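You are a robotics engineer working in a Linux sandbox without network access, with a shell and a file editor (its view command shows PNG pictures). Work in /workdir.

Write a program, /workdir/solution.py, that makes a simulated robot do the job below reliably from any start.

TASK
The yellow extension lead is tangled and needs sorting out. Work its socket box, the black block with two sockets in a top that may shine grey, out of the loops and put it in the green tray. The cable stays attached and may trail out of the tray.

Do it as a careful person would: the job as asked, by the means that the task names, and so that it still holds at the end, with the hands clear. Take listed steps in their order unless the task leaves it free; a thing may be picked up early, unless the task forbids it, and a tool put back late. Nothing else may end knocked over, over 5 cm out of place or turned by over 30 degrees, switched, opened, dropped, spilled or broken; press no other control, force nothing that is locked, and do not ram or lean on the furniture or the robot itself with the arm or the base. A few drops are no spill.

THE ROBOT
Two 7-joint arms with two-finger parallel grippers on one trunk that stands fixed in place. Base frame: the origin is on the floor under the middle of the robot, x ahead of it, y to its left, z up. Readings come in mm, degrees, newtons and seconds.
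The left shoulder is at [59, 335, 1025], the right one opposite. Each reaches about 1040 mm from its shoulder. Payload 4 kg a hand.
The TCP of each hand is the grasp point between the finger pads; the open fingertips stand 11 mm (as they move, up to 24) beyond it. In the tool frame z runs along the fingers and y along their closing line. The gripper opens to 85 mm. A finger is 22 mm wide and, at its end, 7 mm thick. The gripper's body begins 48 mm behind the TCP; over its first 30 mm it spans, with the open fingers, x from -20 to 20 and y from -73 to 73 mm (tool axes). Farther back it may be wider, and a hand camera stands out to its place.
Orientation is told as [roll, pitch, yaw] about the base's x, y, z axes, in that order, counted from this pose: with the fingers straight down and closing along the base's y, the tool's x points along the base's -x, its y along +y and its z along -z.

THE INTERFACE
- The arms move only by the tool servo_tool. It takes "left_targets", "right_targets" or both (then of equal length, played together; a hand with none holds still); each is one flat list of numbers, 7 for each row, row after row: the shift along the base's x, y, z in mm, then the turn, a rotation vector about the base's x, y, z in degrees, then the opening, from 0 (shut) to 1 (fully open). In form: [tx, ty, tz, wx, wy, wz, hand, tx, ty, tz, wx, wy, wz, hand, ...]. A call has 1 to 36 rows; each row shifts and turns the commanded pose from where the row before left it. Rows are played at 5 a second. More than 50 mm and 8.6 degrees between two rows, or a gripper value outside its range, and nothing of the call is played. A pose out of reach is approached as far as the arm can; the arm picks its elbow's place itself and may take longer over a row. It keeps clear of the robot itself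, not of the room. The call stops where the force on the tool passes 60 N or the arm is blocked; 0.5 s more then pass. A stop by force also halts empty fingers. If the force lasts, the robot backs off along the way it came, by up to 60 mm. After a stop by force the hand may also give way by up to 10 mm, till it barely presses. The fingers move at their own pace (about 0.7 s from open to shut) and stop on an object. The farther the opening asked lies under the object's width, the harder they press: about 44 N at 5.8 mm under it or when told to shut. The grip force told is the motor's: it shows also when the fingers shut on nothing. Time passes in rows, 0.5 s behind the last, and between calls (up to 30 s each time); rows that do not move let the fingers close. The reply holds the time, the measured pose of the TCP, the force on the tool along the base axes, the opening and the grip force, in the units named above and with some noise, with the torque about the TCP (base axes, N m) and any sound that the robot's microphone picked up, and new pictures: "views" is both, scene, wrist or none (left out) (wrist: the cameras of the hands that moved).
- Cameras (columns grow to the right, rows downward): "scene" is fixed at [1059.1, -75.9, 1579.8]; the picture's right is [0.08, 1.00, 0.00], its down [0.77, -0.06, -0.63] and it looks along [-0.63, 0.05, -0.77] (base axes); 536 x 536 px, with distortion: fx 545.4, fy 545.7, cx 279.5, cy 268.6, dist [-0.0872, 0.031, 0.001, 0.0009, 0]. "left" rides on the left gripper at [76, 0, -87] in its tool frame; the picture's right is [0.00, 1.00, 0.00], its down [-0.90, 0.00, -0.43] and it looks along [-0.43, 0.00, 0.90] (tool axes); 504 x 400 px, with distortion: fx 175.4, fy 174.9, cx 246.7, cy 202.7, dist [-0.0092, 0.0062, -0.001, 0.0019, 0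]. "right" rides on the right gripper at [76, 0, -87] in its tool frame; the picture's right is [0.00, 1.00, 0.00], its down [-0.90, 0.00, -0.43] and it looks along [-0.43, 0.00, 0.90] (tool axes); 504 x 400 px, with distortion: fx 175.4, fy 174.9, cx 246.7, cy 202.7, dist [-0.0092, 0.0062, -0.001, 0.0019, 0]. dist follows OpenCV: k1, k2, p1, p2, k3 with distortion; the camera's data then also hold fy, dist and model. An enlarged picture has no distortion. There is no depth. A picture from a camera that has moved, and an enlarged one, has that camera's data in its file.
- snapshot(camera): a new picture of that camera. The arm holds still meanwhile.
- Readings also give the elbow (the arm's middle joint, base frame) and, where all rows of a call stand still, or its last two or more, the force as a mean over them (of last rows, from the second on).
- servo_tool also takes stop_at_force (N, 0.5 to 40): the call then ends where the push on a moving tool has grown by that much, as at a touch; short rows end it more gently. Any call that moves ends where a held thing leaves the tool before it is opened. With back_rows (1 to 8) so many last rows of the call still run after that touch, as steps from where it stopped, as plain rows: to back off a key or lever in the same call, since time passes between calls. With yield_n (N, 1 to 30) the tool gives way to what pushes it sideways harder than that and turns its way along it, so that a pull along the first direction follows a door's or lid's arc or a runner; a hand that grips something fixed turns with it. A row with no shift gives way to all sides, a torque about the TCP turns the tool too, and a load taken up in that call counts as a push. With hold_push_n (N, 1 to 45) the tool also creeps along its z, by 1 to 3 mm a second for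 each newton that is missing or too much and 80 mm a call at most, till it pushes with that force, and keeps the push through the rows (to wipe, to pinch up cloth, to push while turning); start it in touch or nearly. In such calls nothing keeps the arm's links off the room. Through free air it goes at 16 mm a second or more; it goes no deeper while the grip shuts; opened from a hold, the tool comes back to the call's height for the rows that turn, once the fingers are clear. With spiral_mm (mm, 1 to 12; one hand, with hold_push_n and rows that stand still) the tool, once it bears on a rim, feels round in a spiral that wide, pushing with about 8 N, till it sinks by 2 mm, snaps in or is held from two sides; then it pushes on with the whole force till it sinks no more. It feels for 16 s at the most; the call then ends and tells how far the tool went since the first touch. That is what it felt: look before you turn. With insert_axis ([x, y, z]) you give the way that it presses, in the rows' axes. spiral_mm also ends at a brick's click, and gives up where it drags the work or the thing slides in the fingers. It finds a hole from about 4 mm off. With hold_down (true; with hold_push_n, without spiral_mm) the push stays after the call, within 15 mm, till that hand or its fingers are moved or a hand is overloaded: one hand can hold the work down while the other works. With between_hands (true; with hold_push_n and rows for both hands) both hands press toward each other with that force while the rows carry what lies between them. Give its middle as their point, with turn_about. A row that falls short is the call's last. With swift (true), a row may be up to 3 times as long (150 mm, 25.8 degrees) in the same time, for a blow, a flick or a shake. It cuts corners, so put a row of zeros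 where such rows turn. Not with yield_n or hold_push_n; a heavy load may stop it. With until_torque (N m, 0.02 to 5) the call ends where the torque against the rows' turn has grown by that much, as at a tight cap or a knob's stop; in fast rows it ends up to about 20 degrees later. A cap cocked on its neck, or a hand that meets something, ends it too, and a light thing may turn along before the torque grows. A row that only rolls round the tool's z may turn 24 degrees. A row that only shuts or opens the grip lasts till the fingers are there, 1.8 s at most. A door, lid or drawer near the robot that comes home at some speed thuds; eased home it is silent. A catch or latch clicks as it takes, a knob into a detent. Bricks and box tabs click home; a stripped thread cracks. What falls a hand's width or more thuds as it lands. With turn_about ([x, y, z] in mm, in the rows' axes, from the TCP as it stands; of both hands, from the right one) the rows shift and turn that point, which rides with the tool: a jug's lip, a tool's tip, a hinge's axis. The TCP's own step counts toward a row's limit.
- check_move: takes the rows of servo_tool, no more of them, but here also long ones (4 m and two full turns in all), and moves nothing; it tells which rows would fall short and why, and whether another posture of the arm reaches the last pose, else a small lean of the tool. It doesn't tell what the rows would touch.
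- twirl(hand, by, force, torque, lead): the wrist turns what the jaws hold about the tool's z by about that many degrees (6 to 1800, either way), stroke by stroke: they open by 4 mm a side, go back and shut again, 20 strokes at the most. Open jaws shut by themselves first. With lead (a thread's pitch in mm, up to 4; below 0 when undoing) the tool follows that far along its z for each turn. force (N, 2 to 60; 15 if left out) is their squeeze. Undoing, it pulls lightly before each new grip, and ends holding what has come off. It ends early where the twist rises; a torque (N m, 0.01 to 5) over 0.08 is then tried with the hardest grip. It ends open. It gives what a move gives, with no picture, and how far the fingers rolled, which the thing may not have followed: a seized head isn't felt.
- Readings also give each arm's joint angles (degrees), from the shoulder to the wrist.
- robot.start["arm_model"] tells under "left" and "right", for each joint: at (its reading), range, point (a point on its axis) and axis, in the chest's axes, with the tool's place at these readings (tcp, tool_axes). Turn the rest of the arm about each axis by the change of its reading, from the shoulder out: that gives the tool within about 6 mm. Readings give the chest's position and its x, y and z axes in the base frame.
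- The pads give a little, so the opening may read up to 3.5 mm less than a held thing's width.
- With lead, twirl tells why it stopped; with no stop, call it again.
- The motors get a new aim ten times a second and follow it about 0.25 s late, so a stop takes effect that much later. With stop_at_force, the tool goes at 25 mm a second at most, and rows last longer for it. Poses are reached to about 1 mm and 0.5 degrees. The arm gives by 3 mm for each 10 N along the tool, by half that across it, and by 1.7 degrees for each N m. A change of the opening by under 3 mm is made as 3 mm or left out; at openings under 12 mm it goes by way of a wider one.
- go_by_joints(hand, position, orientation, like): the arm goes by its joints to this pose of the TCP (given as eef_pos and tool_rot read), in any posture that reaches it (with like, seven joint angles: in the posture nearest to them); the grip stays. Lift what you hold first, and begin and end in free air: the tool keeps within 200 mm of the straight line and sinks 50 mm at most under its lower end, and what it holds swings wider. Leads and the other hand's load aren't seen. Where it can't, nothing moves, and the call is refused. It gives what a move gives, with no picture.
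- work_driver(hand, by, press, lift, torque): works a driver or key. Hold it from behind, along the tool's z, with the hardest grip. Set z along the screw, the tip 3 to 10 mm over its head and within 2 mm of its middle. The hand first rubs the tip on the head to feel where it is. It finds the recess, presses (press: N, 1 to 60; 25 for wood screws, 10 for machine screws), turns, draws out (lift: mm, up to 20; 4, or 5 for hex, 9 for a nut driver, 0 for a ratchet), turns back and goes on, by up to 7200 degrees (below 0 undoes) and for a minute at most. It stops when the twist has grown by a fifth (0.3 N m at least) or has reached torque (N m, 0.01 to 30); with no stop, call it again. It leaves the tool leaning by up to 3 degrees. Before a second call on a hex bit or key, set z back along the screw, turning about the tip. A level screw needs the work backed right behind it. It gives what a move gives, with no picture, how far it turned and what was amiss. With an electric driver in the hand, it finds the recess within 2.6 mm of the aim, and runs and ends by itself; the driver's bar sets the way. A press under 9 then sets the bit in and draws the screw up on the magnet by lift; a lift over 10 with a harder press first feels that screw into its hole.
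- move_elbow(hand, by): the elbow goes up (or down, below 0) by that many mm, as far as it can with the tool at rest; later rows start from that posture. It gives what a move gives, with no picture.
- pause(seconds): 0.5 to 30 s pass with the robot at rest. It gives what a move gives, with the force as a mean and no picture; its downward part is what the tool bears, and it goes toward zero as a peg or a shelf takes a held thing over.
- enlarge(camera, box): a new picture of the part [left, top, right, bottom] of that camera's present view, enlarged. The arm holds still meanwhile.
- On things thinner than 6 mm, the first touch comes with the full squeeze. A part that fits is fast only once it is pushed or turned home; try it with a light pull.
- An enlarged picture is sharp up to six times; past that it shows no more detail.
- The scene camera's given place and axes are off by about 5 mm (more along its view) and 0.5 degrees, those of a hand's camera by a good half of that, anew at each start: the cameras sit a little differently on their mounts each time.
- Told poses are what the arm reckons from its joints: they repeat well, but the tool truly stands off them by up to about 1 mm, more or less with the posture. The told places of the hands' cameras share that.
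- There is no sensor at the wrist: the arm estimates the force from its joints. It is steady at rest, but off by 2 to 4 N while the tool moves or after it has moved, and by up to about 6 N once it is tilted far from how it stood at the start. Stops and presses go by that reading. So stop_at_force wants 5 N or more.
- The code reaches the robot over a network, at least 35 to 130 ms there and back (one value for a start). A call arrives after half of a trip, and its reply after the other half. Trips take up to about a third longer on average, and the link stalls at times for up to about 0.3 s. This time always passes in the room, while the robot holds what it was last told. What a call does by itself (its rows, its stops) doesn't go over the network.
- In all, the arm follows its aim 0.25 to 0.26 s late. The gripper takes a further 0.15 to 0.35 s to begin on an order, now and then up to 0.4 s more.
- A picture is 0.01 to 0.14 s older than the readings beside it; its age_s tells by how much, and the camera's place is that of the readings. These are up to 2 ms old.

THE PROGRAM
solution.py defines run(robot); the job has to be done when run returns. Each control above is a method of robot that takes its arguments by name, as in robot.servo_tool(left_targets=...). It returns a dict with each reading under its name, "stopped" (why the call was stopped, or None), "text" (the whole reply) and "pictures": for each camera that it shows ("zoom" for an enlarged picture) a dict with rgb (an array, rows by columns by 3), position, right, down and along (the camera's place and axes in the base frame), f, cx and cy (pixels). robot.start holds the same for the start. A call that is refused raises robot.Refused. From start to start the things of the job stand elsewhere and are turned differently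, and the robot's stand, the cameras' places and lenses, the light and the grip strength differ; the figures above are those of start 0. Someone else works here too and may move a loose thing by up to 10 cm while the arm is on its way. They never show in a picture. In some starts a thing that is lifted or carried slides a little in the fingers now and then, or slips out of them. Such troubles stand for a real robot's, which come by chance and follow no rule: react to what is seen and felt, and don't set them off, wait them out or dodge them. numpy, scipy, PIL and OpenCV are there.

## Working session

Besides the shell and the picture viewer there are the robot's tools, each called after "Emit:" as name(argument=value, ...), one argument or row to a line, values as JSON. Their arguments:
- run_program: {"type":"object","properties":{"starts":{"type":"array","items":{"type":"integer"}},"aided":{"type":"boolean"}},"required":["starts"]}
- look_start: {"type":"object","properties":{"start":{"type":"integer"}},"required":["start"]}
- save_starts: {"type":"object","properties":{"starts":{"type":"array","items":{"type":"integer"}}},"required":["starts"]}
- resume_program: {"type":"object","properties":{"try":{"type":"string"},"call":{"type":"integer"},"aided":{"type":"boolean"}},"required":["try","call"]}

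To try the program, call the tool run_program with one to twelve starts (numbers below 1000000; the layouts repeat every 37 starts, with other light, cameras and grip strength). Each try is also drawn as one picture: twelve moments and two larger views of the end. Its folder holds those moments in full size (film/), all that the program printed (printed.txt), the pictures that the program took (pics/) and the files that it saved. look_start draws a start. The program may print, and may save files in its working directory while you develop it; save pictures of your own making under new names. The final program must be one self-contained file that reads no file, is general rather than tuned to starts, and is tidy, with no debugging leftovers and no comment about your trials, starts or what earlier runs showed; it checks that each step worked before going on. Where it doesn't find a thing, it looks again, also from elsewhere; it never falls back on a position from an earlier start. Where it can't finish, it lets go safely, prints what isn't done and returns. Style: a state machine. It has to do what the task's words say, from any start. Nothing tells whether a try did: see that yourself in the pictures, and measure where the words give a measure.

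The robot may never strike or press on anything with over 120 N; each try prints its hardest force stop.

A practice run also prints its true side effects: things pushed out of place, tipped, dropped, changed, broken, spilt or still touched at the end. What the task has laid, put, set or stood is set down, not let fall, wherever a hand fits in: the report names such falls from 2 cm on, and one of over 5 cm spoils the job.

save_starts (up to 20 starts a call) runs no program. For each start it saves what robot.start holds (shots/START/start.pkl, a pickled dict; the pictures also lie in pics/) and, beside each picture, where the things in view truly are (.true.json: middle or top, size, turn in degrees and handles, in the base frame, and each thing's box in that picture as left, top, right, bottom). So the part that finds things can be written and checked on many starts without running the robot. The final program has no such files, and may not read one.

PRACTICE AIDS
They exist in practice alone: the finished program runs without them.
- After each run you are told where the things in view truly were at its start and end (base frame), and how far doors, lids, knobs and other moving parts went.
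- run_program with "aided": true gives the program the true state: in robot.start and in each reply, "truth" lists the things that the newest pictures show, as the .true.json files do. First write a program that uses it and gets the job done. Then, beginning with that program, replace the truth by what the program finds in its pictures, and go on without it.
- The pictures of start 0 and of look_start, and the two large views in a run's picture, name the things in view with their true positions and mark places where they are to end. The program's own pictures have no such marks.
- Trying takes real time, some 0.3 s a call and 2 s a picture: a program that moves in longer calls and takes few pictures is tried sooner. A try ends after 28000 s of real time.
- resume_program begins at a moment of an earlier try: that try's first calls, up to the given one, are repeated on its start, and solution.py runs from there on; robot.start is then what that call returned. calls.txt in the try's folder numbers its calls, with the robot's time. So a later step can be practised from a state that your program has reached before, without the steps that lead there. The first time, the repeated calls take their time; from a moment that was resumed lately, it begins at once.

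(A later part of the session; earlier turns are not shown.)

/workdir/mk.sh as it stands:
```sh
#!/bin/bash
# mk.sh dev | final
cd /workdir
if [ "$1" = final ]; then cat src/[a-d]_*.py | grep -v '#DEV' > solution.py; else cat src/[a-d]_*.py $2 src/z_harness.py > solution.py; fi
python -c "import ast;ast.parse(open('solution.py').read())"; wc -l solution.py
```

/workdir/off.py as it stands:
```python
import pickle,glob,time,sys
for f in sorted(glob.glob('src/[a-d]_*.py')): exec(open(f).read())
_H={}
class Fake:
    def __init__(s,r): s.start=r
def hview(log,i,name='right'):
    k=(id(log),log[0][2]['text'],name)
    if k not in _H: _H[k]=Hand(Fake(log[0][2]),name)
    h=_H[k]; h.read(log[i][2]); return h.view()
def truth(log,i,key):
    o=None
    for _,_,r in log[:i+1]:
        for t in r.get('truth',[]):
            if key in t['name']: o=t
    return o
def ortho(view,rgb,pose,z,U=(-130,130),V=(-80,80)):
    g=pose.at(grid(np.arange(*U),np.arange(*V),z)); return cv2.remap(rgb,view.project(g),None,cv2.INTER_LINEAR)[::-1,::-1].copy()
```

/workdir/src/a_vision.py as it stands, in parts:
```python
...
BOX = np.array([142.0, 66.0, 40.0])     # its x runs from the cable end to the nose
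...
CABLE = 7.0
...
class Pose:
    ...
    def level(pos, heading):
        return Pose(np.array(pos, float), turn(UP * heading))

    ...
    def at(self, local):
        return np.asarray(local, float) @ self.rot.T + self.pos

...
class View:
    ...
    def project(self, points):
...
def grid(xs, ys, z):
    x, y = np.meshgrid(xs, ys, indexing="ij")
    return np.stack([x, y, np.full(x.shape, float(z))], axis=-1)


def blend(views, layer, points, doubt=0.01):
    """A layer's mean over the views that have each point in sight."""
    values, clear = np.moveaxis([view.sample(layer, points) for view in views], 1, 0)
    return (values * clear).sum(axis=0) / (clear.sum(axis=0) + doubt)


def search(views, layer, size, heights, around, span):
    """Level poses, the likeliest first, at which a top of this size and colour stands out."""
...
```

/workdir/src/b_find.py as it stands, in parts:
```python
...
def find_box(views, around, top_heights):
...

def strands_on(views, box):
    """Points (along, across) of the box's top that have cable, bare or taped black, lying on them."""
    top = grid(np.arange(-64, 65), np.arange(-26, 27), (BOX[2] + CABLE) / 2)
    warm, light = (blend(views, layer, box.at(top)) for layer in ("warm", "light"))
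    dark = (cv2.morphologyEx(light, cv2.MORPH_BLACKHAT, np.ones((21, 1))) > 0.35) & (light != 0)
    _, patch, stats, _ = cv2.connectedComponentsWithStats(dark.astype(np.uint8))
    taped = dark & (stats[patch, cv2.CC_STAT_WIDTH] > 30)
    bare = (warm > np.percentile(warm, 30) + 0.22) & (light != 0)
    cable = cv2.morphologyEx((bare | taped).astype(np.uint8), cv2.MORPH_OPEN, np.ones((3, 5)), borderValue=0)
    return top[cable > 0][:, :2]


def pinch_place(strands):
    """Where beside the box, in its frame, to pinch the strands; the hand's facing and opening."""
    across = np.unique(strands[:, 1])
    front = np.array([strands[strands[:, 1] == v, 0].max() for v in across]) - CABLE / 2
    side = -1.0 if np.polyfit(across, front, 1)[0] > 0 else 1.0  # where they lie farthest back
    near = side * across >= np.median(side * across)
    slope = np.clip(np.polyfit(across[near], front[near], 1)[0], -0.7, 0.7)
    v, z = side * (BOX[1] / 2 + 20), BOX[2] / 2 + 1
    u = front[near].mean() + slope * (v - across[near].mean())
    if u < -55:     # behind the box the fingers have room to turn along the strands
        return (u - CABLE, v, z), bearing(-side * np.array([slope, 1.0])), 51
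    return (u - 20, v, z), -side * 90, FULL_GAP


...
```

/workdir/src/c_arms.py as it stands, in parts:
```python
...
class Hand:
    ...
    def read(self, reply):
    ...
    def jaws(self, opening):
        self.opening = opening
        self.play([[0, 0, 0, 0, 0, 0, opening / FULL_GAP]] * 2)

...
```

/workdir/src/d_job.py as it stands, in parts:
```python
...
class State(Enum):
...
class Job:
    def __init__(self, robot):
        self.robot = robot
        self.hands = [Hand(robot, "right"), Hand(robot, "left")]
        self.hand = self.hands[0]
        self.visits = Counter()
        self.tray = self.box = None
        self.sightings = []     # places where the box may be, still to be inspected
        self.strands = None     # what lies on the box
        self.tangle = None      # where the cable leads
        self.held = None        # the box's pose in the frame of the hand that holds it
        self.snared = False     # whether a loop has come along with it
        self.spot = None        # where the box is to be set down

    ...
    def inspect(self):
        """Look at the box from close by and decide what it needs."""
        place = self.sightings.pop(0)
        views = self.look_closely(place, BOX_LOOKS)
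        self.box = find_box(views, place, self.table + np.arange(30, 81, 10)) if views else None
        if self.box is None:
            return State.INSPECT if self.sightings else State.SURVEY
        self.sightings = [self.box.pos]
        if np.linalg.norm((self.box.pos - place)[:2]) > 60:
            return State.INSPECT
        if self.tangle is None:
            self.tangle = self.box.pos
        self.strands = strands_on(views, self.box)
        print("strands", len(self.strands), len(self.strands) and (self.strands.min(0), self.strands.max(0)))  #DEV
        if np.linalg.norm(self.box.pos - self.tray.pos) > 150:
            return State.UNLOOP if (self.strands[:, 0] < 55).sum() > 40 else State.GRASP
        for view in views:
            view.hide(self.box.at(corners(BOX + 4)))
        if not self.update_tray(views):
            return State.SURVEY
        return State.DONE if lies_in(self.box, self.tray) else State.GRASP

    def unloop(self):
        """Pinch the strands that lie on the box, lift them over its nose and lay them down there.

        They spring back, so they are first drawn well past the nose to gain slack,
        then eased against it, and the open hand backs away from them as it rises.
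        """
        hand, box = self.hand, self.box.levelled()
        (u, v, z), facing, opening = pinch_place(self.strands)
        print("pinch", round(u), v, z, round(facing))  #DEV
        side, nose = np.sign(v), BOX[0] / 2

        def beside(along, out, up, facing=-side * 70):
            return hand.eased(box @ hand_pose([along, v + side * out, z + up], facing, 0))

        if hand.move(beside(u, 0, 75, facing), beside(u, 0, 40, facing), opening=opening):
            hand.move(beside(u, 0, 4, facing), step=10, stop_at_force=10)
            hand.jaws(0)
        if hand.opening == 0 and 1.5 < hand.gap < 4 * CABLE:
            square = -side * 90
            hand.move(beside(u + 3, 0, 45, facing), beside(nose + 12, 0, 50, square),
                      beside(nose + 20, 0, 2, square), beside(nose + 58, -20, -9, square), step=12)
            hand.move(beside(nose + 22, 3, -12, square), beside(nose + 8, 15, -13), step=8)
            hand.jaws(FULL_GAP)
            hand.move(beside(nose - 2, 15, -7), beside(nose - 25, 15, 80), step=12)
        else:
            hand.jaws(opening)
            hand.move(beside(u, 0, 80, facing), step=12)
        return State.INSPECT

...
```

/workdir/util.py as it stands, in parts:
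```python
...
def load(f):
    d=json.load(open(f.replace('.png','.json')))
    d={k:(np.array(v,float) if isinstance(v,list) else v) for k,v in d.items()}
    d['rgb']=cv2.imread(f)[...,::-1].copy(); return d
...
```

Emit:
run_program(
  starts=[119,127,200,297,204,225],
  aided=true,
)

```text
start 119: the program ran to its end; ended at 182 s after 62 calls; force stops 0; side effects: none; picture: runs/044_start119/film.png
truly, at the start (base frame, mm): black socket box middle [733.0, -324.0, 754.0], turned -157.0 degrees; pale green tray middle [479.0, 309.0, 742.0], turned 76.0 degrees
truly, at the end (base frame, mm): black socket box middle [482.0, 334.0, 753.0], turned -90.0 degrees; pale green tray middle [480.0, 308.0, 742.0], turned 76.0 degrees; tape drawer middle [453.0, 731.0, 606.0], slid to 0.0 (shut 0.0, open 260.0)
truly, parts that move: tape drawer slides from 0 (shut) to 260 (open) mm: 0 at the start, 0 to 0 on the way, 0 at the end; tool drawer slides from 0 (shut) to 260 (open) mm: 0 at the start, 0 to 0 on the way, 0 at the end
SURVEY MEASURE_TRAY SURVEY MEASURE_TRAY INSPECT UNLOOP INSPECT UNLOOP INSPECT UNLOOP INSPECT UNLOOP INSPECT GRASP LIFT CARRY AIM SHED CARRY AIM SHED CARRY AIM SET_DOWN INSPECT The socket box is out of the loops and lies in the tray. | tilt 173 | short: 0

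start 127: the program ran to its end; ended at 110 s after 37 calls; force stops 0; side effects: none; picture: runs/044_start127/film.png
truly, at the start (base frame, mm): black socket box middle [733.0, -224.0, 754.0], turned -157.0 degrees; pale green tray middle [525.0, 136.0, 742.0], turned 137.0 degrees; long orange lead middle [772.0, -283.0, 730.0]
truly, at the end (base frame, mm): black socket box middle [506.0, 161.0, 754.0], turned -67.0 degrees; pale green tray middle [527.0, 134.0, 742.0], turned 137.0 degrees
truly, parts that move: tool drawer slides from 0 (shut) to 260 (open) mm: 0 at the start, 0 to 0 on the way, 0 at the end
SURVEY MEASURE_TRAY SURVEY MEASURE_TRAY INSPECT UNLOOP INSPECT GRASP LIFT CARRY AIM SHED CARRY AIM SHED CARRY AIM SET_DOWN INSPECT The socket box is out of the loops and lies in the tray. | tilt 172 | short: 0

start 200: the program ran to its end; ended at 127 s after 38 calls; force stops 0; side effects: none; picture: runs/044_start200/film.png
truly, at the start (base frame, mm): black socket box middle [733.0, -224.0, 754.0], turned -157.0 degrees; pale green tray middle [431.0, 324.0, 742.0], turned 64.0 degrees; long orange lead middle [772.0, -283.0, 730.0]; tool drawer middle [453.0, 294.0, 606.0], slid to 0.0 (shut 0.0, open 260.0); cream plug of the power strip middle [736.0, 465.0, 743.0], turned -139.0 degrees
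truly, at the end (base frame, mm): black socket box middle [442.0, 346.0, 757.0], turned -98.0 degrees; pale green tray middle [431.0, 323.0, 742.0], turned 64.0 degrees
truly, parts that move: tool drawer slides from 0 (shut) to 260 (open) mm: 0 at the start, 0 to 0 on the way, 0 at the end
SURVEY MEASURE_TRAY SURVEY MEASURE_TRAY INSPECT UNLOOP INSPECT GRASP LIFT CARRY AIM SHED CARRY AIM SHED CARRY AIM SET_DOWN INSPECT The socket box is out of the loops and lies in the tray. | tilt 169 | short: 0

start 297: the program ran to its end; ended at 118 s after 37 calls; force stops 0; side effects: none; picture: runs/044_start297/film.png
truly, at the start (base frame, mm): black socket box middle [683.0, -224.0, 754.0], turned -157.0 degrees; pale green tray middle [421.0, 313.0, 742.0], turned 142.0 degrees; cream plug of the power strip middle [686.0, 465.0, 743.0], turned -139.0 degrees; grey and orange lead of the power strip middle [845.0, 282.0, 735.0]; white power strip middle [841.0, 217.0, 740.0], turned -82.0 degrees
truly, at the end (base frame, mm): black socket box middle [410.0, 327.0, 755.0], turned -68.0 degrees; pale green tray middle [425.0, 311.0, 742.0], turned 142.0 degrees
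truly, parts that move: tool drawer slides from 0 (shut) to 260 (open) mm: 0 at the start, 0 to 0 on the way, 0 at the end
SURVEY MEASURE_TRAY SURVEY MEASURE_TRAY INSPECT UNLOOP INSPECT GRASP LIFT CARRY AIM SHED CARRY AIM SHED CARRY AIM SET_DOWN INSPECT The socket box is out of the loops and lies in the tray. | tilt 170 | short: 0

start 204: the program ran to its end; ended at 139 s after 40 calls; force stops 0; side effects: none; picture: runs/044_start204/film.png
truly, at the start (base frame, mm): black socket box middle [683.0, -274.0, 754.0], turned -157.0 degrees; pale green tray middle [329.0, 19.0, 742.0], turned -96.0 degrees; long orange lead middle [722.0, -333.0, 730.0]
truly, at the end (base frame, mm): black socket box middle [331.0, 51.0, 753.0], turned -82.0 degrees; pale green tray middle [332.0, 16.0, 742.0], turned -95.0 degrees
truly, parts that move: tool drawer slides from 0 (shut) to 260 (open) mm: 0 at the start, 0 to 0 on the way, 0 at the end
SURVEY MEASURE_TRAY SURVEY MEASURE_TRAY INSPECT UNLOOP INSPECT GRASP LIFT CARRY AIM SHED CARRY AIM SHED CARRY AIM SET_DOWN INSPECT The socket box is out of the loops and lies in the tray. | tilt 173 | short: 0

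start 225: the program ran to its end; ended at 124 s after 38 calls; force stops 0; side effects: none; picture: runs/044_start225/film.png
truly, at the start (base frame, mm): black socket box middle [733.0, -224.0, 754.0], turned -157.0 degrees; pale green tray middle [474.0, 431.0, 742.0], turned -73.0 degrees; cream plug of the power strip middle [736.0, 465.0, 743.0], turned -139.0 degrees; long orange lead middle [772.0, -283.0, 730.0]; tool drawer middle [453.0, 294.0, 606.0], slid to 0.0 (shut 0.0, open 260.0)
truly, at the end (base frame, mm): black socket box middle [465.0, 461.0, 755.0], turned -87.0 degrees; pale green tray middle [477.0, 427.0, 742.0], turned -73.0 degrees
truly, parts that move: tool drawer slides from 0 (shut) to 260 (open) mm: 0 at the start, 0 to 0 on the way, 0 at the end; tape drawer slides from 0 (shut) to 260 (open) mm: 0 at the start, 0 to 0 on the way, 0 at the end
SURVEY MEASURE_TRAY SURVEY MEASURE_TRAY INSPECT UNLOOP INSPECT GRASP LIFT CARRY AIM SHED CARRY AIM SHED CARRY AIM SET_DOWN INSPECT The socket box is out of the loops and lies in the tray. | tilt 171 | short: 0
```

```bash
cd /workdir && cut -c1-190 runs/044_start119/full.txt | sed -n 14,100p
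```

```text
   #7 t=24.9 r [462, 193, 937] [0, 25, -123] [-1, -1, 1] 85.3 [27, 44, -45, 80, 43, 45, -24] 
   #8 t=26.9 r [400, 282, 935] [0, 25, -123] [-2, -1, 2] 85.3 [42, 48, -42, 70, 46, 51, -33] 
tray (array([478., 308., 741.]), 76) [0.68 0.68 0.68 0.05]
INSPECT
   #9 t=31.4 r [591, -296, 863] [0, 25, 180] [1, -1, 1] 85.3 [-10, 32, -20, 112, 45, 18, -47] 
   #10 t=33.4 r [668, -392, 854] [0, 25, 180] [0, -2, 0] 85.3 [-27, 42, -32, 96, 44, 26, -29] 
   #11 t=35.4 r [730, -292, 853] [0, 25, 180] [-1, 0, 1] 85.3 [-12, 48, -28, 83, 42, 33, -35] 
box [ 733. -324.  754.] 23 3 0.76 0.67
strands 677 (array([-64., -26.]), array([-40.,  26.]))
UNLOOP
pinch -82 -53.0 21.0 67
   #12 t=40.2 r [679, -404, 816] [0, 0, -90] [-1, -2, 0] 51.2 [-27, 66, -54, 61, 50, 75, 70] 
   #13 t=42.3 r [678, -405, 778] [0, 0, -90] [-2, -1, 1] 51.2 [-27, 68, -53, 63, 51, 71, 68] 
   #14 t=44.3 r [678, -405, 778] [0, 0, -90] [-3, -2, 1] 10.5 [-27, 68, -53, 62, 51, 71, 69] 
   #15 t=50.4 r [865, -305, 768] [19, -7, -68] [-3, -4, 4] 10.5 [-10, 79, -54, 36, 60, 60, 92] 
   #16 t=52.8 r [833, -354, 762] [14, -1, -87] [-1, 1, 1] 10.5 [-14, 78, -53, 36, 58, 66, 77] 
        T  box [733.0, -325.0, 754.0] 23 178
   #17 t=54.6 r [833, -355, 761] [14, -1, -87] [1, -2, 0] 85.3 [-13, 79, -53, 34, 57, 67, 78] 
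        T  box [724.0, -325.0, 755.0] 24 174
   #18 t=57.3 r [801, -369, 856] [11, -1, -87] [0, -1, 0] 85.3 [-15, 70, -54, 35, 52, 77, 80] 
INSPECT
   #19 t=60.9 r [582, -287, 874] [-1, 25, -179] [-1, 0, 0] 85.3 [-13, 30, -25, 113, 47, 20, -48] 
   #20 t=62.3 r [664, -385, 864] [0, 25, -179] [0, -2, 1] 85.3 [-28, 42, -34, 96, 42, 27, -27] 
   #21 t=64.3 r [721, -281, 865] [1, 25, -179] [0, -1, 0] 85.3 [-11, 46, -30, 84, 44, 35, -37] 
box [ 725. -325.  757.] 24 7 0.73 0.57
strands 154 (array([-60., -14.]), array([-54.,  23.]))
UNLOOP
pinch -68 53.0 21.0 -87
   #22 t=68.5 r [641, -301, 818] [0, 0, 118] [-1, -1, 0] 51.2 [-8, 51, -20, 74, 19, 58, -77] 
   #23 t=70.5 r [641, -305, 780] [0, 0, 118] [-1, -1, 0] 51.2 [-8, 54, -19, 75, 19, 54, -78] 
   #24 t=72.4 r [641, -305, 781] [0, 0, 118] [-1, -1, 1] 0.0 [-8, 54, -19, 75, 19, 54, -78] 
   #25 t=74.2 r [641, -305, 781] [0, 0, 118] [-1, -1, 1] 51.7 [-8, 54, -19, 75, 19, 54, -78] 
   #26 t=76.2 r [641, -304, 858] [0, 0, 118] [-1, -1, 0] 51.7 [-8, 48, -21, 71, 18, 64, -77] 
INSPECT
   #27 t=79.2 r [576, -286, 877] [0, 25, -179] [0, 0, 2] 85.3 [-13, 30, -26, 113, 48, 21, -50] 
   #28 t=80.5 r [656, -386, 867] [0, 25, -180] [0, -1, 1] 85.3 [-30, 41, -35, 98, 45, 28, -30] 
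   #29 t=81.9 r [714, -279, 867] [0, 25, -179] [-1, -2, 1] 85.3 [-12, 45, -30, 86, 44, 34, -38] 
box [ 724. -324.  757.] 24 6 0.8 0.65
strands 146 (array([-59., -15.]), array([-53.,  22.]))
UNLOOP
pinch -66 53.0 21.0 -90
   #30 t=85.3 r [642, -304, 819] [0, 0, 114] [-2, -1, 0] 51.2 [-8, 52, -21, 73, 19, 59, -81] 
   #31 t=87.4 r [642, -304, 782] [0, 0, 115] [-2, -1, 0] 51.2 [-8, 54, -20, 74, 20, 55, -81] 
   #32 t=89.2 r [642, -303, 782] [0, 0, 115] [-1, -1, 1] 0.0 [-8, 54, -20, 74, 20, 55, -81] 
   #33 t=91.0 r [642, -304, 782] [0, 0, 115] [-1, -1, 1] 51.7 [-8, 54, -20, 74, 20, 55, -81] 
   #34 t=93.2 r [642, -302, 858] [0, 0, 115] [-1, -2, 0] 51.7 [-8, 48, -22, 71, 18, 64, -81] 
INSPECT
   #35 t=96.1 r [574, -286, 878] [0, 25, -179] [0, -1, 0] 85.3 [-14, 30, -27, 114, 50, 21, -51] 
   #36 t=98.1 r [654, -384, 867] [0, 25, -179] [-1, -2, 0] 85.3 [-30, 41, -36, 98, 46, 28, -31] 
   #37 t=99.4 r [713, -280, 867] [0, 25, -179] [-2, -3, 0] 85.3 [-13, 46, -33, 86, 46, 36, -40] 
box [ 723. -325.  757.] 24 6 0.83 0.66
strands 162 (array([-59., -15.]), array([-53.,  22.]))
UNLOOP
pinch -66 53.0 21.0 -88
   #38 t=103.5 r [641, -304, 818] [0, 0, 116] [-1, -1, 1] 51.2 [-9, 52, -22, 74, 21, 58, -81] 
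   #39 t=105.6 r [641, -304, 782] [0, 0, 116] [-1, -1, 0] 51.2 [-8, 55, -21, 74, 21, 55, -81] 
   #40 t=107.2 r [641, -304, 782] [0, 0, 116] [-1, -1, 0] 0.0 [-8, 54, -21, 74, 21, 55, -81] 
   #41 t=109.0 r [641, -304, 782] [0, 0, 116] [-1, -1, 0] 51.7 [-8, 54, -21, 74, 21, 55, -81] 
   #42 t=111.0 r [641, -303, 858] [0, 0, 116] [-1, -2, -1] 51.7 [-9, 49, -24, 71, 20, 64, -80] 
INSPECT
   #43 t=113.9 r [573, -287, 877] [0, 25, -179] [-1, -1, 0] 85.3 [-15, 30, -29, 114, 51, 21, -52] 
   #44 t=115.9 r [654, -384, 866] [0, 25, -179] [-1, -2, 1] 85.3 [-30, 41, -37, 98, 47, 28, -32] 
   #45 t=118.0 r [713, -282, 868] [0, 25, -179] [0, -1, 2] 85.3 [-14, 46, -34, 86, 48, 35, -40] 
box [ 724. -325.  756.] 24 7 0.76 0.63
strands 0 0
GRASP
   #46 t=121.2 r [716, -327, 818] [2, 42, -155] [-2, -2, 2] 85.3 [-24, 49, -22, 101, 60, -8, -24] 
recheck [ 2.   0.1 -0.2] 0.68
   #47 t=124.3 r [718, -329, 759] [2, 42, -154] [-1, 0, 2] 85.3 [-17, 55, -12, 101, 53, -18, -17] 
   #48 t=126.4 r [718, -328, 759] [2, 42, -154] [-3, 1, 3] 66.4 [-17, 55, -12, 101, 53, -18, -17] 
        T  box [724.0, -326.0, 755.0] 24 174
LIFT
   #49 t=130.5 r [752, -316, 893] [0, 35, -156] [0, -1, -1] 66.4 [-35, 56, -57, 83, 53, 32, -8] 
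        T  box [758.0, -313.0, 888.0] 24 178
CARRY
   #50 t=138.3 r [511, 202, 822] [0, 35, -86] [-2, -2, 0] 66.4 [9, 74, -70, 74, 55, 43, 23] 
        T  box [510.0, 208.0, 816.0] 94 178
AIM
held [512. 207. 819.] 94 6 0.71
SHED
   #51 t=145.0 r [516, 130, 962] [0, 41, -86] [-2, -1, 0] 65.9 [-4, 60, -73, 80, 34, 45, 36] 
        T  box [515.0, 137.0, 955.0] 94 166
CARRY
   #52 t=147.4 r [509, 204, 820] [0, 40, -86] [-2, -1, -1] 65.9 [8, 71, -62, 78, 41, 31, 33] 
        T  box [509.0, 210.0, 811.0] 94 164
AIM
held [509. 210. 812.] 94 19 0.72
```

```bash
cd /workdir && cat > t19.py <<'E'
# dark components on the box's top in all logged inspections
exec(open('off.py').read())
import builtins,os,re
P=builtins.print
def print(*a): pass
C=pickle.load(open('insp.pkl','rb')) if os.path.exists('insp.pkl') else {}
for d in sorted(glob.glob('runs/0[2-9]*_start*')):
    if int(d[5:8])<22 or not os.path.exists(d+'/full.txt') or any(k[0]==d for k in C): continue
    txt=open(d+'/full.txt').read().split('\n')
    try: log=pickle.load(open(d+'/log.pkl','rb'))
    except Exception: continue
    _H.clear(); last=0; b=None
    for l in txt:
        if l.startswith('   #'): last=int(l.split()[0][1:])
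        if l.startswith('box ['): b=np.array([float(x) for x in re.search(r'\[(.*?)\]',l)[1].split()])
        if l.startswith('strands'):
            try:
                name=[n for n in ('left','right') if n in log[last][2]['pictures']][0]
                views=[hview(log,i,name) for i in (last-2,last-1,last)]
            except Exception as e: continue
            box=find_box(views,b,720+np.arange(30,81,10))
            if box is None: continue
            top=grid(np.arange(-84,85),np.arange(-46,47),(BOX[2]+CABLE)/2)
            rgb=np.mean([cv2.remap(log[i][2]['pictures'][name]['rgb'],v.project(box.at(top)),None,cv2.INTER_LINEAR) for v,i in zip(views,(last-2,last-1,last))],0).astype(np.uint8)
            C[d,last]=dict(pos=box.pos,rgb=rgb,**{k:blend(views,k,box.at(top)) for k in ('warm','light')})
    pickle.dump(C,open('insp.pkl','wb'))
P(len(C))
E
time python t19.py
```

```text
230
real	2m5.499s
user	2m0.104s
sys	0m4.977s
```

```bash
cd /workdir && cat > t20.py <<'E'
import pickle,cv2,numpy as np
C=pickle.load(open('insp.pkl','rb'))
tiles=[]
for k,c in C.items():
    warm,light=c['warm'][20:-20,20:-20],c['light'][20:-20,20:-20]
    bh=cv2.morphologyEx(light, cv2.MORPH_BLACKHAT, np.ones((21, 1)))
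    dark=(bh>0.35)&(light!=0)
    n,patch,st,_=cv2.connectedComponentsWithStats(dark.astype(np.uint8))
    bare=(warm>np.percentile(warm,30)+0.22)&(light!=0)
    bare=cv2.morphologyEx(bare.astype(np.uint8),cv2.MORPH_OPEN,np.ones((3,5)),borderValue=0)
    for j in range(1,n):
        if st[j,2]>22:
            m=patch==j
            print(k[0][5:],k[1],'tray' if np.hypot(c['pos'][0]-710,c['pos'][1]+270)>200 else '    ','u',st[j,1]-64,st[j,1]+st[j,3]-64,'w',st[j,2],'area',st[j,4],'bh %.2f'%bh[m].mean(),'rel %.2f'%(np.median(light)-np.percentile(light[m],30)),'bare',bare.sum())
            im=cv2.resize(c['rgb'][::-1,::-1,::-1],None,fx=1.5,fy=1.5); cv2.putText(im,k[0][5:].replace('start','')+':%d'%k[1],(2,10),0,.4,(0,255,255)); tiles.append(im)
while len(tiles)%12: tiles.append(tiles[0]*0)
cv2.imwrite('pics/m.png',np.vstack([np.hstack(tiles[i:i+12]) for i in range(0,len(tiles),12)]))
E
python t20.py
```

```text
022_start0 6      u -64 -46 w 51 area 308 bh 0.53 rel 0.58 bare 632
022_start0 6      u -56 -44 w 28 area 119 bh 0.46 rel 0.34 bare 632
022_start0 37 tray u 62 65 w 25 area 62 bh 0.50 rel 0.50 bare 0
022_start10 28 tray u -62 -59 w 24 area 57 bh 0.40 rel 0.26 bare 0
022_start11 6      u -64 -46 w 50 area 319 bh 0.52 rel 0.51 bare 599
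022_start12 6      u -64 -41 w 53 area 369 bh 0.59 rel 0.58 bare 463
022_start12 6      u -55 -44 w 25 area 75 bh 0.42 rel 0.23 bare 463
022_start12 32 tray u -62 -55 w 39 area 150 bh 0.50 rel 0.44 bare 0
022_start12 32 tray u -33 -16 w 28 area 249 bh 0.51 rel 0.56 bare 0
022_start15 6      u -64 -43 w 52 area 309 bh 0.51 rel 0.58 bare 656
022_start15 6      u -56 -45 w 27 area 102 bh 0.44 rel 0.32 bare 656
022_start15 28 tray u 63 65 w 23 area 34 bh 0.46 rel 0.55 bare 0
022_start15 28 tray u 63 65 w 26 area 39 bh 0.48 rel 0.40 bare 0
022_start16 6      u -64 -42 w 53 area 365 bh 0.61 rel 0.60 bare 375
022_start16 6      u -55 -44 w 26 area 84 bh 0.43 rel 0.27 bare 375
022_start16 28 tray u -62 -56 w 37 area 93 bh 0.47 rel 0.47 bare 0
022_start17 6      u -64 -46 w 50 area 293 bh 0.51 rel 0.51 bare 581
022_start4 6      u -64 -46 w 50 area 327 bh 0.55 rel 0.54 bare 641
022_start4 6      u -56 -44 w 27 area 85 bh 0.42 rel 0.30 bare 641
022_start4 51 tray u -63 -57 w 35 area 128 bh 0.42 rel 0.23 bare 0
022_start4 51 tray u -33 -18 w 27 area 173 bh 0.43 rel 0.51 bare 0
028_start16 6      u -64 -42 w 53 area 360 bh 0.60 rel 0.61 bare 369
028_start16 6      u -55 -44 w 25 area 90 bh 0.44 rel 0.28 bare 369
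028_start18 6      u -64 -46 w 50 area 328 bh 0.57 rel 0.55 bare 539
028_start18 28 tray u -64 -60 w 25 area 57 bh 0.41 rel 0.26 bare 0
028_start19 6      u -64 -46 w 50 area 316 bh 0.57 rel 0.54 bare 635
028_start19 6      u -56 -44 w 28 area 101 bh 0.44 rel 0.31 bare 635
028_start3 6      u -64 -47 w 50 area 296 bh 0.54 rel 0.54 bare 309
028_start3 6      u -56 -44 w 26 area 107 bh 0.45 rel 0.31 bare 309
028_start3 59 tray u -63 -58 w 25 area 53 bh 0.40 rel 0.25 bare 0
028_start4 6      u -64 -46 w 50 area 328 bh 0.55 rel 0.55 bare 638
028_start4 29 tray u -64 -59 w 25 area 71 bh 0.44 rel 0.26 bare 0
028_start4 29 tray u 62 65 w 25 area 41 bh 0.50 rel 0.52 bare 0
028_start41 6      u -64 -40 w 53 area 345 bh 0.53 rel 0.56 bare 647
028_start41 6      u -55 -43 w 27 area 94 bh 0.44 rel 0.32 bare 647
028_start41 29 tray u 63 65 w 24 area 38 bh 0.48 rel 0.46 bare 0
028_start49 6      u -64 -47 w 50 area 279 bh 0.49 rel 0.46 bare 642
028_start49 6      u -56 -44 w 28 area 82 bh 0.42 rel 0.29 bare 642
028_start49 28 tray u -63 -56 w 47 area 208 bh 0.53 rel 0.40 bare 0
028_start49 28 tray u -33 -18 w 25 area 200 bh 0.47 rel 0.53 bare 0
028_start53 6      u -64 -46 w 50 area 297 bh 0.50 rel 0.53 bare 630
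028_start53 6      u -55 -44 w 27 area 78 bh 0.43 rel 0.33 bare 630
029_start38 6      u -64 -56 w 26 area 115 bh 0.50 rel 0.44 bare 657
029_start39 6      u -64 -43 w 53 area 342 bh 0.56 rel 0.58 bare 584
029_start39 6      u -57 -44 w 29 area 147 bh 0.46 rel 0.33 bare 584
029_start42 6      u -64 -47 w 45 area 175 bh 0.49 rel 0.51 bare 651
029_start42 6      u -56 -45 w 28 area 96 bh 0.45 rel 0.36 bare 651
029_start43 6      u -64 -47 w 51 area 296 bh 0.53 rel 0.56 bare 656
029_start43 6      u -56 -45 w 27 area 112 bh 0.47 rel 0.36 bare 656
029_start43 46 tray u -63 -56 w 32 area 82 bh 0.45 rel 0.40 bare 0
029_start44 6      u -64 -56 w 28 area 110 bh 0.50 rel 0.47 bare 616
029_start45 6      u -64 -47 w 49 area 271 bh 0.53 rel 0.52 bare 694
029_start46 6      u -64 -52 w 37 area 141 bh 0.45 rel 0.51 bare 612
029_start46 6      u -57 -44 w 29 area 111 bh 0.44 rel 0.35 bare 612
029_start47 6      u -64 -44 w 49 area 340 bh 0.57 rel 0.52 bare 637
029_start47 37 tray u -62 -55 w 45 area 161 bh 0.50 rel 0.39 bare 0
029_start47 37 tray u -32 -18 w 27 area 142 bh 0.43 rel 0.47 bare 0
032_start38 6      u -64 -56 w 27 area 124 bh 0.52 rel 0.42 bare 655
032_start46 6      u -64 -53 w 52 area 176 bh 0.43 rel 0.53 bare 588
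032_start46 6      u -57 -45 w 27 area 99 bh 0.43 rel 0.34 bare 588
032_start48 6      u -64 -46 w 51 area 318 bh 0.53 rel 0.49 bare 541
032_start48 6      u -56 -44 w 27 area 97 bh 0.44 rel 0.28 bare 541
032_start50 6      u -64 -46 w 50 area 275 bh 0.50 rel 0.52 bare 622
032_start50 40 tray u -63 -59 w 25 area 60 bh 0.43 rel 0.29 bare 0
032_start51 6      u -64 -47 w 50 area 257 bh 0.46 rel 0.51 bare 672
032_start52 6      u -64 -43 w 50 area 339 bh 0.57 rel 0.50 bare 653
032_start52 40 tray u 63 65 w 25 area 36 bh 0.45 rel 0.31 bare 0
032_start54 6      u -64 -55 w 31 area 118 bh 0.52 rel 0.48 bare 622
032_start54 6      u -56 -45 w 26 area 73 bh 0.42 rel 0.34 bare 622
032_start54 37 tray u -63 -59 w 23 area 57 bh 0.41 rel 0.24 bare 0
032_start55 6      u -64 -48 w 50 area 251 bh 0.48 rel 0.50 bare 641
033_start37 6      u -64 -47 w 50 area 306 bh 0.51 rel 0.43 bare 635
033_start37 38 tray u 62 65 w 24 area 58 bh 0.45 rel 0.37 bare 0
033_start40 6      u -64 -45 w 50 area 346 bh 0.58 rel 0.55 bare 613
033_start40 6      u -56 -45 w 27 area 90 bh 0.43 rel 0.27 bare 613
033_start56 6      u -64 -45 w 50 area 316 bh 0.54 rel 0.59 bare 662
033_start56 6      u -55 -44 w 26 area 69 bh 0.42 rel 0.29 bare 662
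033_start74 6      u -64 -45 w 50 area 350 bh 0.57 rel 0.56 bare 388
033_start74 38 tray u 62 65 w 53 area 89 bh 0.51 rel 0.63 bare 0
033_start75 6      u -64 -46 w 50 area 311 bh 0.56 rel 0.56 bare 450
033_start75 6      u -55 -44 w 24 area 67 bh 0.41 rel 0.29 bare 450
033_start75 38 tray u -63 -56 w 38 area 119 bh 0.49 rel 0.42 bare 0
033_start76 6      u -64 -45 w 50 area 320 bh 0.54 rel 0.55 bare 457
033_start78 6      u -64 -44 w 51 area 308 bh 0.51 rel 0.49 bare 635
033_start78 38 tray u -63 -59 w 25 area 57 bh 0.42 rel 0.28 bare 0
033_start78 38 tray u 63 65 w 24 area 42 bh 0.48 rel 0.46 bare 0
033_start79 6      u -64 -45 w 50 area 310 bh 0.54 rel 0.55 bare 460
033_start79 38 tray u 62 65 w 24 area 57 bh 0.49 rel 0.46 bare 0
036_start114 6      u -64 -46 w 50 area 333 bh 0.54 rel 0.54 bare 587
036_start115 6      u -64 -57 w 25 area 75 bh 0.41 rel 0.35 bare 650
036_start115 6      u -60 -45 w 23 area 178 bh 0.52 rel 0.52 bare 650
036_start115 29 tray u -63 -59 w 26 area 63 bh 0.41 rel 0.24 bare 0
036_start122 6      u -64 -47 w 48 area 280 bh 0.51 rel 0.53 bare 384
036_start122 33 tray u 62 65 w 23 area 44 bh 0.48 rel 0.55 bare 0
036_start156 6      u -64 -45 w 50 area 333 bh 0.59 rel 0.59 bare 644
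036_start159 6      u -64 -47 w 50 area 296 bh 0.56 rel 0.50 bare 622
036_start162 6      u -64 -47 w 50 area 288 bh 0.51 rel 0.54 bare 644
036_start162 6      u -56 -44 w 27 area 98 bh 0.42 rel 0.32 bare 644
036_start162 33 tray u 61 65 w 24 area 65 bh 0.45 rel 0.49 bare 0
036_start167 6      u -64 -43 w 52 area 349 bh 0.58 rel 0.51 bare 585
036_start167 31 tray u 63 65 w 23 area 36 bh 0.44 rel 0.24 bare 0
043_start113 6      u -64 -47 w 50 area 275 bh 0.49 rel 0.50 bare 204
043_start161 6      u -64 -46 w 50 area 306 bh 0.54 rel 0.53 bare 315
043_start161 29 tray u -64 -60 w 23 area 60 bh 0.43 rel 0.29 bare 0
043_start165 6      u -64 -46 w 44 area 243 bh 0.47 rel 0.45 bare 625
043_start165 28 tray u -63 -59 w 24 area 67 bh 0.41 rel 0.26 bare 0
043_start165 28 tray u -33 -19 w 26 area 139 bh 0.41 rel 0.51 bare 0
043_start195 6      u -64 -46 w 52 area 346 bh 0.57 rel 0.58 bare 400
043_start195 28 tray u -63 -56 w 45 area 168 bh 0.48 rel 0.38 bare 0
043_start195 28 tray u -33 -18 w 28 area 187 bh 0.45 rel 0.55 bare 0
043_start196 6      u -64 -47 w 51 area 284 bh 0.51 rel 0.58 bare 311
043_start235 6      u -64 -47 w 50 area 292 bh 0.51 rel 0.42 bare 462
043_start235 29 tray u -64 -56 w 37 area 130 bh 0.50 rel 0.40 bare 0
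043_start235 29 tray u -32 -18 w 26 area 128 bh 0.40 rel 0.51 bare 0
043_start307 6      u -64 -46 w 49 area 322 bh 0.58 rel 0.54 bare 690
043_start371 6      u -64 -45 w 51 area 329 bh 0.55 rel 0.54 bare 236
043_start371 28 tray u -63 -58 w 23 area 44 bh 0.42 rel 0.33 bare 0
043_start372 6      u -64 -46 w 49 area 298 bh 0.54 rel 0.56 bare 260
043_start379 6      u -64 -47 w 50 area 270 bh 0.48 rel 0.47 bare 692
043_start384 6      u -64 -55 w 27 area 131 bh 0.54 rel 0.36 bare 301
043_start387 6      u -64 -45 w 50 area 288 bh 0.51 rel 0.50 bare 526
043_start387 6      u -55 -44 w 27 area 72 bh 0.41 rel 0.29 bare 526
043_start387 28 tray u -63 -56 w 37 area 111 bh 0.46 rel 0.36 bare 0
043_start387 28 tray u -33 -19 w 24 area 110 bh 0.41 rel 0.45 bare 0
044_start119 11      u -64 -46 w 50 area 325 bh 0.54 rel 0.53 bare 526
044_start119 21      u -60 -51 w 38 area 158 bh 0.41 rel 0.33 bare 0
044_start119 29      u -60 -52 w 38 area 164 bh 0.40 rel 0.31 bare 0
044_start119 37      u -60 -51 w 40 area 176 bh 0.40 rel 0.31 bare 0
044_start119 61 tray u 63 65 w 50 area 67 bh 0.48 rel 0.52 bare 0
044_start127 11      u -64 -45 w 50 area 344 bh 0.58 rel 0.53 bare 491
044_start127 36 tray u -63 -59 w 26 area 53 bh 0.41 rel 0.28 bare 0
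044_start200 11      u -64 -56 w 28 area 117 bh 0.51 rel 0.36 bare 643
044_start200 37 tray u 63 65 w 25 area 33 bh 0.43 rel 0.31 bare 0
044_start204 11      u -64 -41 w 53 area 391 bh 0.61 rel 0.61 bare 425
044_start225 11      u -64 -47 w 51 area 301 bh 0.52 rel 0.48 bare 631
044_start297 11      u -64 -46 w 50 area 318 bh 0.55 rel 0.53 bare 607
044_start297 36 tray u -63 -59 w 23 area 59 bh 0.42 rel 0.24 bare 0
```

View /workdir/pics/m.png

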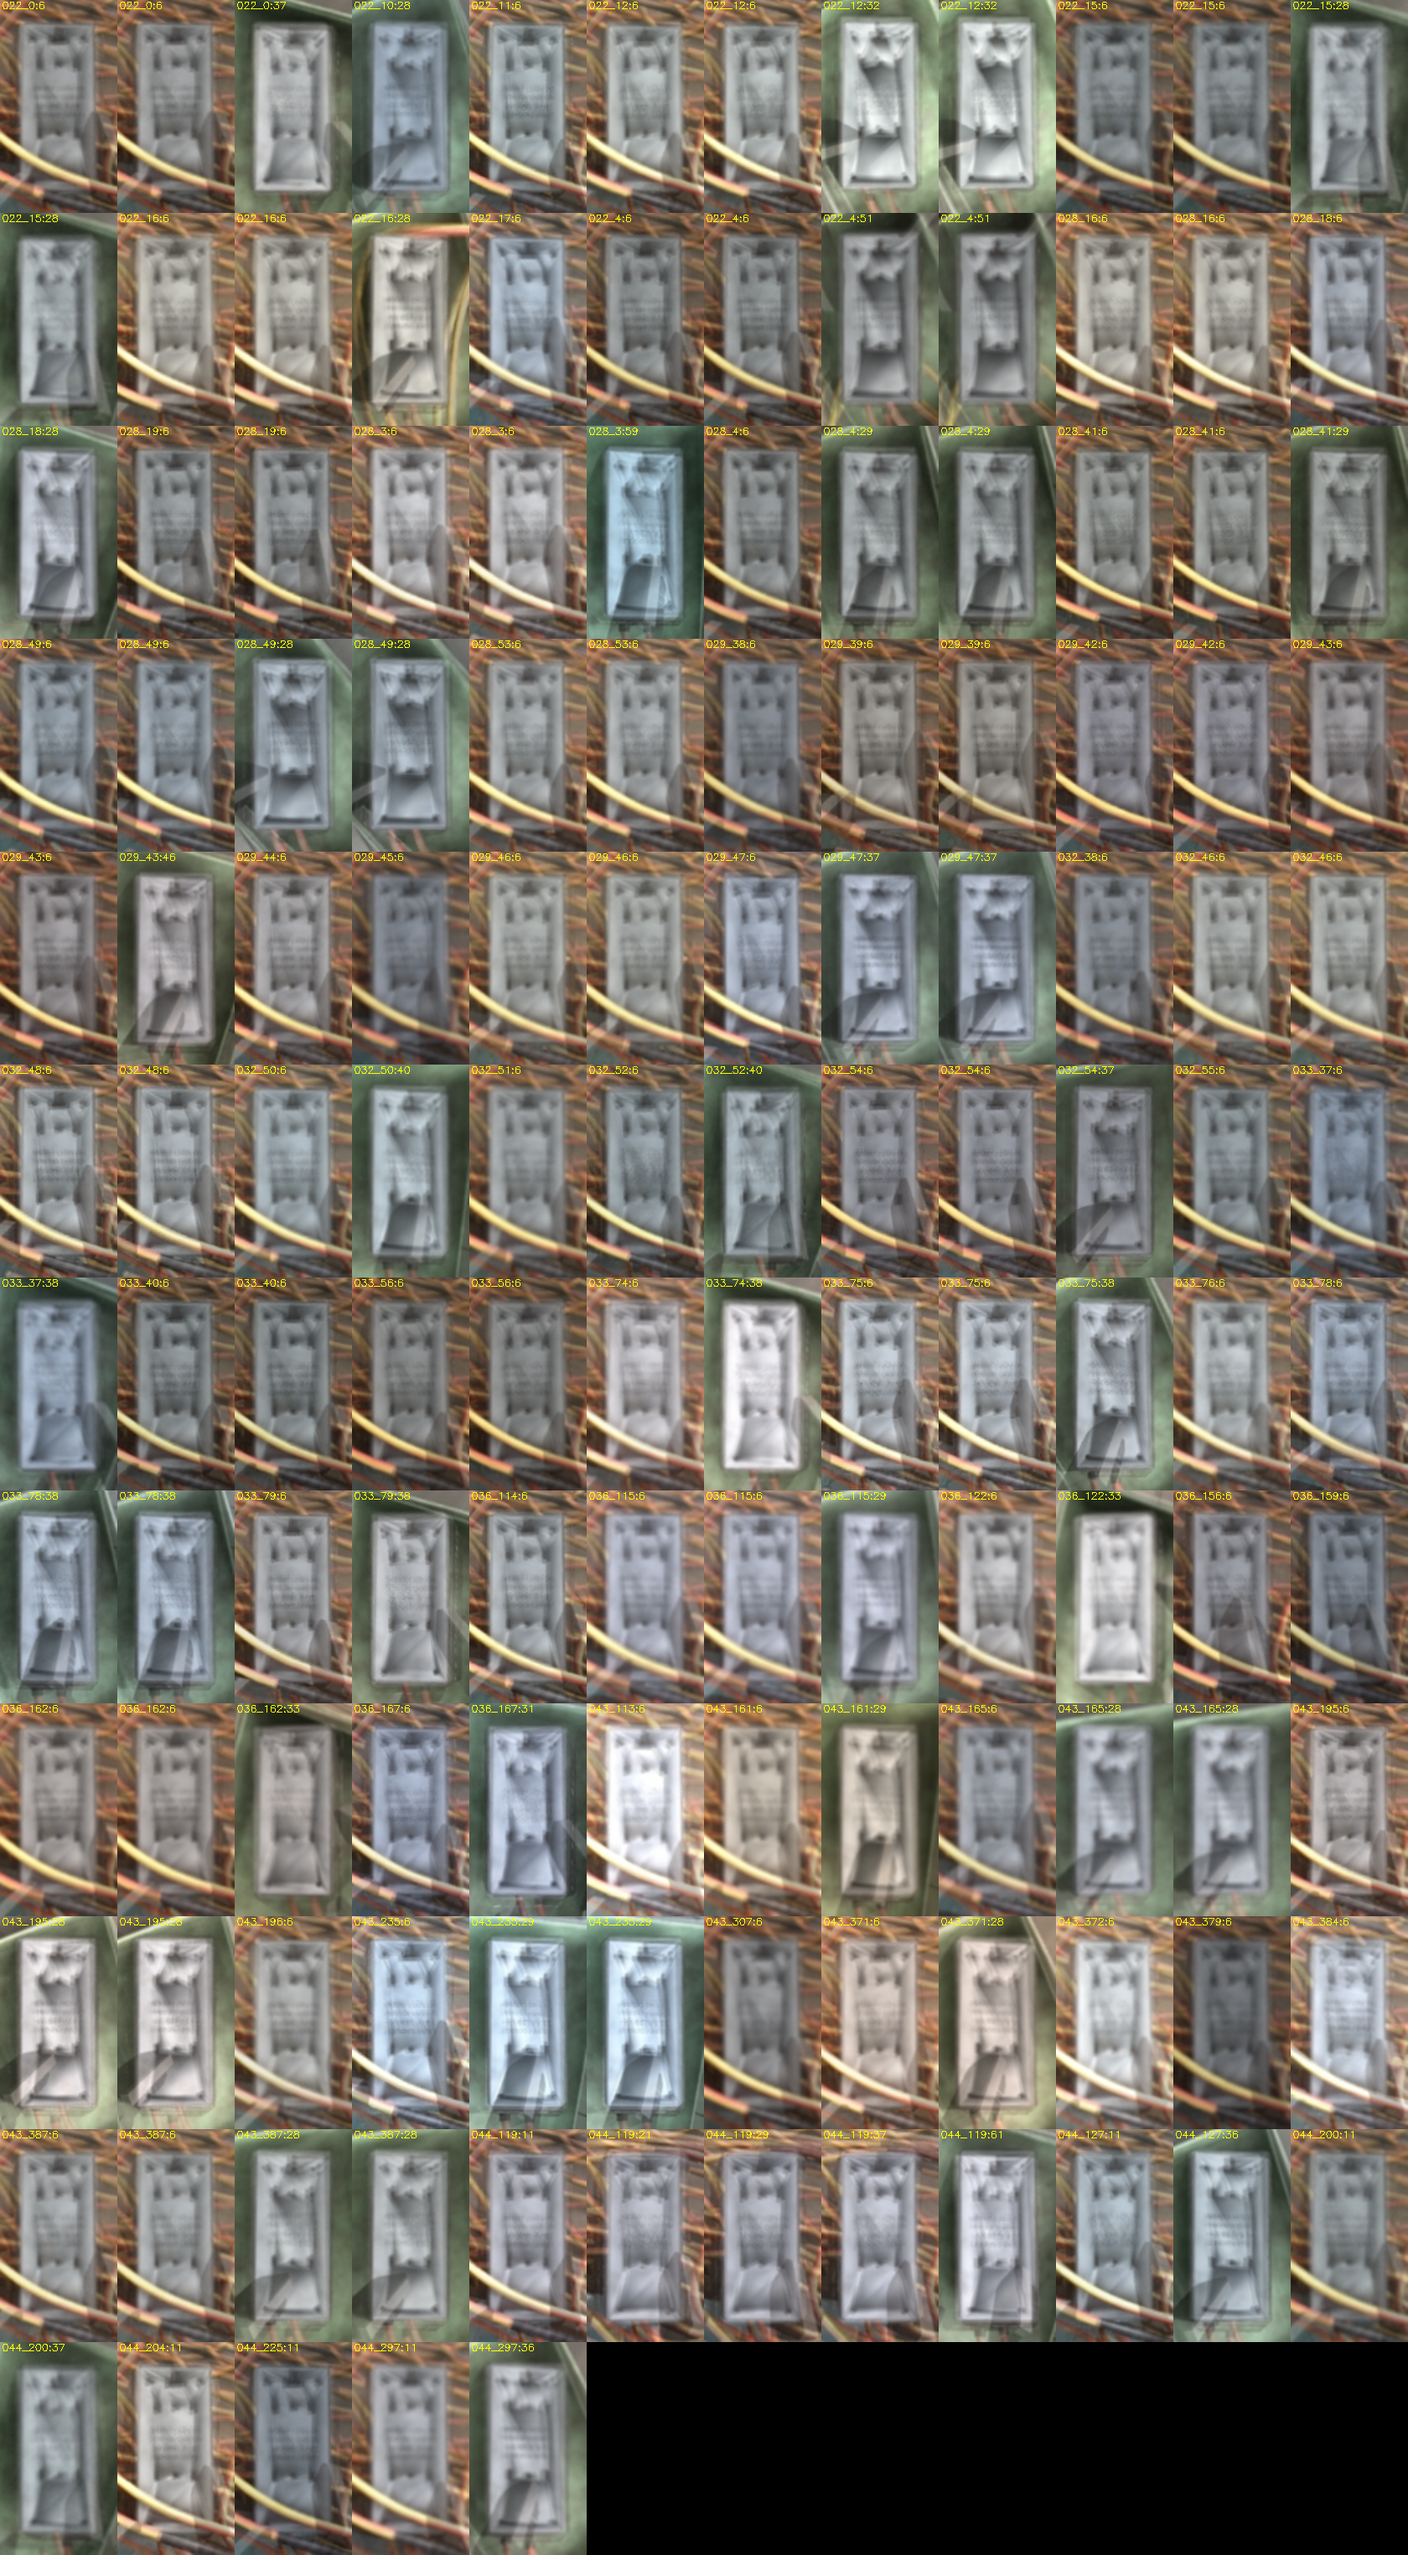

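```bash
cd /workdir && python - <<'E'
p='src/b_find.py'; s=open(p).read()
a=s.index('def strands_on'); b=s.index('def pinch_place')
s=s[:a]+'''def strands_on(views, box):
    """Points (along, across) of the box's top, short of its nose, that have cable lying on them.

    Cable that is taped black differs from the top's own shading in that it runs off a side.
    """
    top = grid(np.arange(-64, 55), np.arange(-26, 27), (BOX[2] + CABLE) / 2)
    warm, light = (blend(views, layer, box.at(top)) for layer in ("warm", "light"))
    seen = light != 0
    dark = seen & (cv2.morphologyEx(light, cv2.MORPH_BLACKHAT, np.ones((21, 1))) > 0.35)
    _, patch, stats, _ = cv2.connectedComponentsWithStats(dark.astype(np.uint8))
    taped = dark & (stats[patch, cv2.CC_STAT_WIDTH] > 30) & np.isin(patch, patch[:, [0, -1]])
    bare = seen & (warm > np.percentile(warm, 30) + 0.22)
    cable = (bare | taped).astype(np.uint8)
    return top[cv2.morphologyEx(cable, cv2.MORPH_OPEN, np.ones((3, 5)), borderValue=0) > 0][:, :2]


'''+s[b:]
open(p,'w').write(s)
p='src/d_job.py'; s=open(p).read()
s=s.replace('''            return State.UNLOOP if (self.strands[:, 0] < 55).sum() > 40 else State.GRASP
''','''            return State.UNLOOP if len(self.strands) > 40 else State.GRASP
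''')
open(p,'w').write(s)
E
cat > t21.py <<'E'
exec(open('off.py').read())
C=pickle.load(open('insp.pkl','rb'))
first={}; R=[]
for k,c in C.items():
    blend=lambda views,layer,pts: c[layer][20:-30,20:-20].copy()
    s=strands_on(None,Pose.level([0,0,0],0))
    f=k[0] not in first; first[k[0]]=1
    if f:
        (u,v,z),fa,op=pinch_place(s); R.append((len(s),u,v,fa))
    elif len(s): print(k,len(s),s.min(0),s.max(0))
R=np.array(R); print(len(R),R.min(0),R.max(0))
E
python t21.py
```

```text
65 [301.         -86.16666667 -53.          62.8503183 ] [806.         -75.68070818 -53.          76.01314943]
```

```bash
cd /workdir && python - <<'E'
p='src/d_job.py'; s=open(p).read()
s=s.replace('''            return State.UNLOOP if len(self.strands) > 40 else State.GRASP
''','''            return State.UNLOOP if len(self.strands) > 40 and self.empty_pinches < 3 else State.GRASP
''')
s=s.replace('''        self.strands = None     # what lies on the box
''','''        self.strands = None     # what lies on the box
        self.empty_pinches = 0  # what the fingers miss time after time is no strand
''')
s=s.replace('''        else:
            hand.jaws(opening)
''','''        else:
            self.empty_pinches += hand.gap <= 1.5
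            hand.jaws(opening)
''')
open(p,'w').write(s)
E
./mk.sh dev
```

```text
956 solution.py
```

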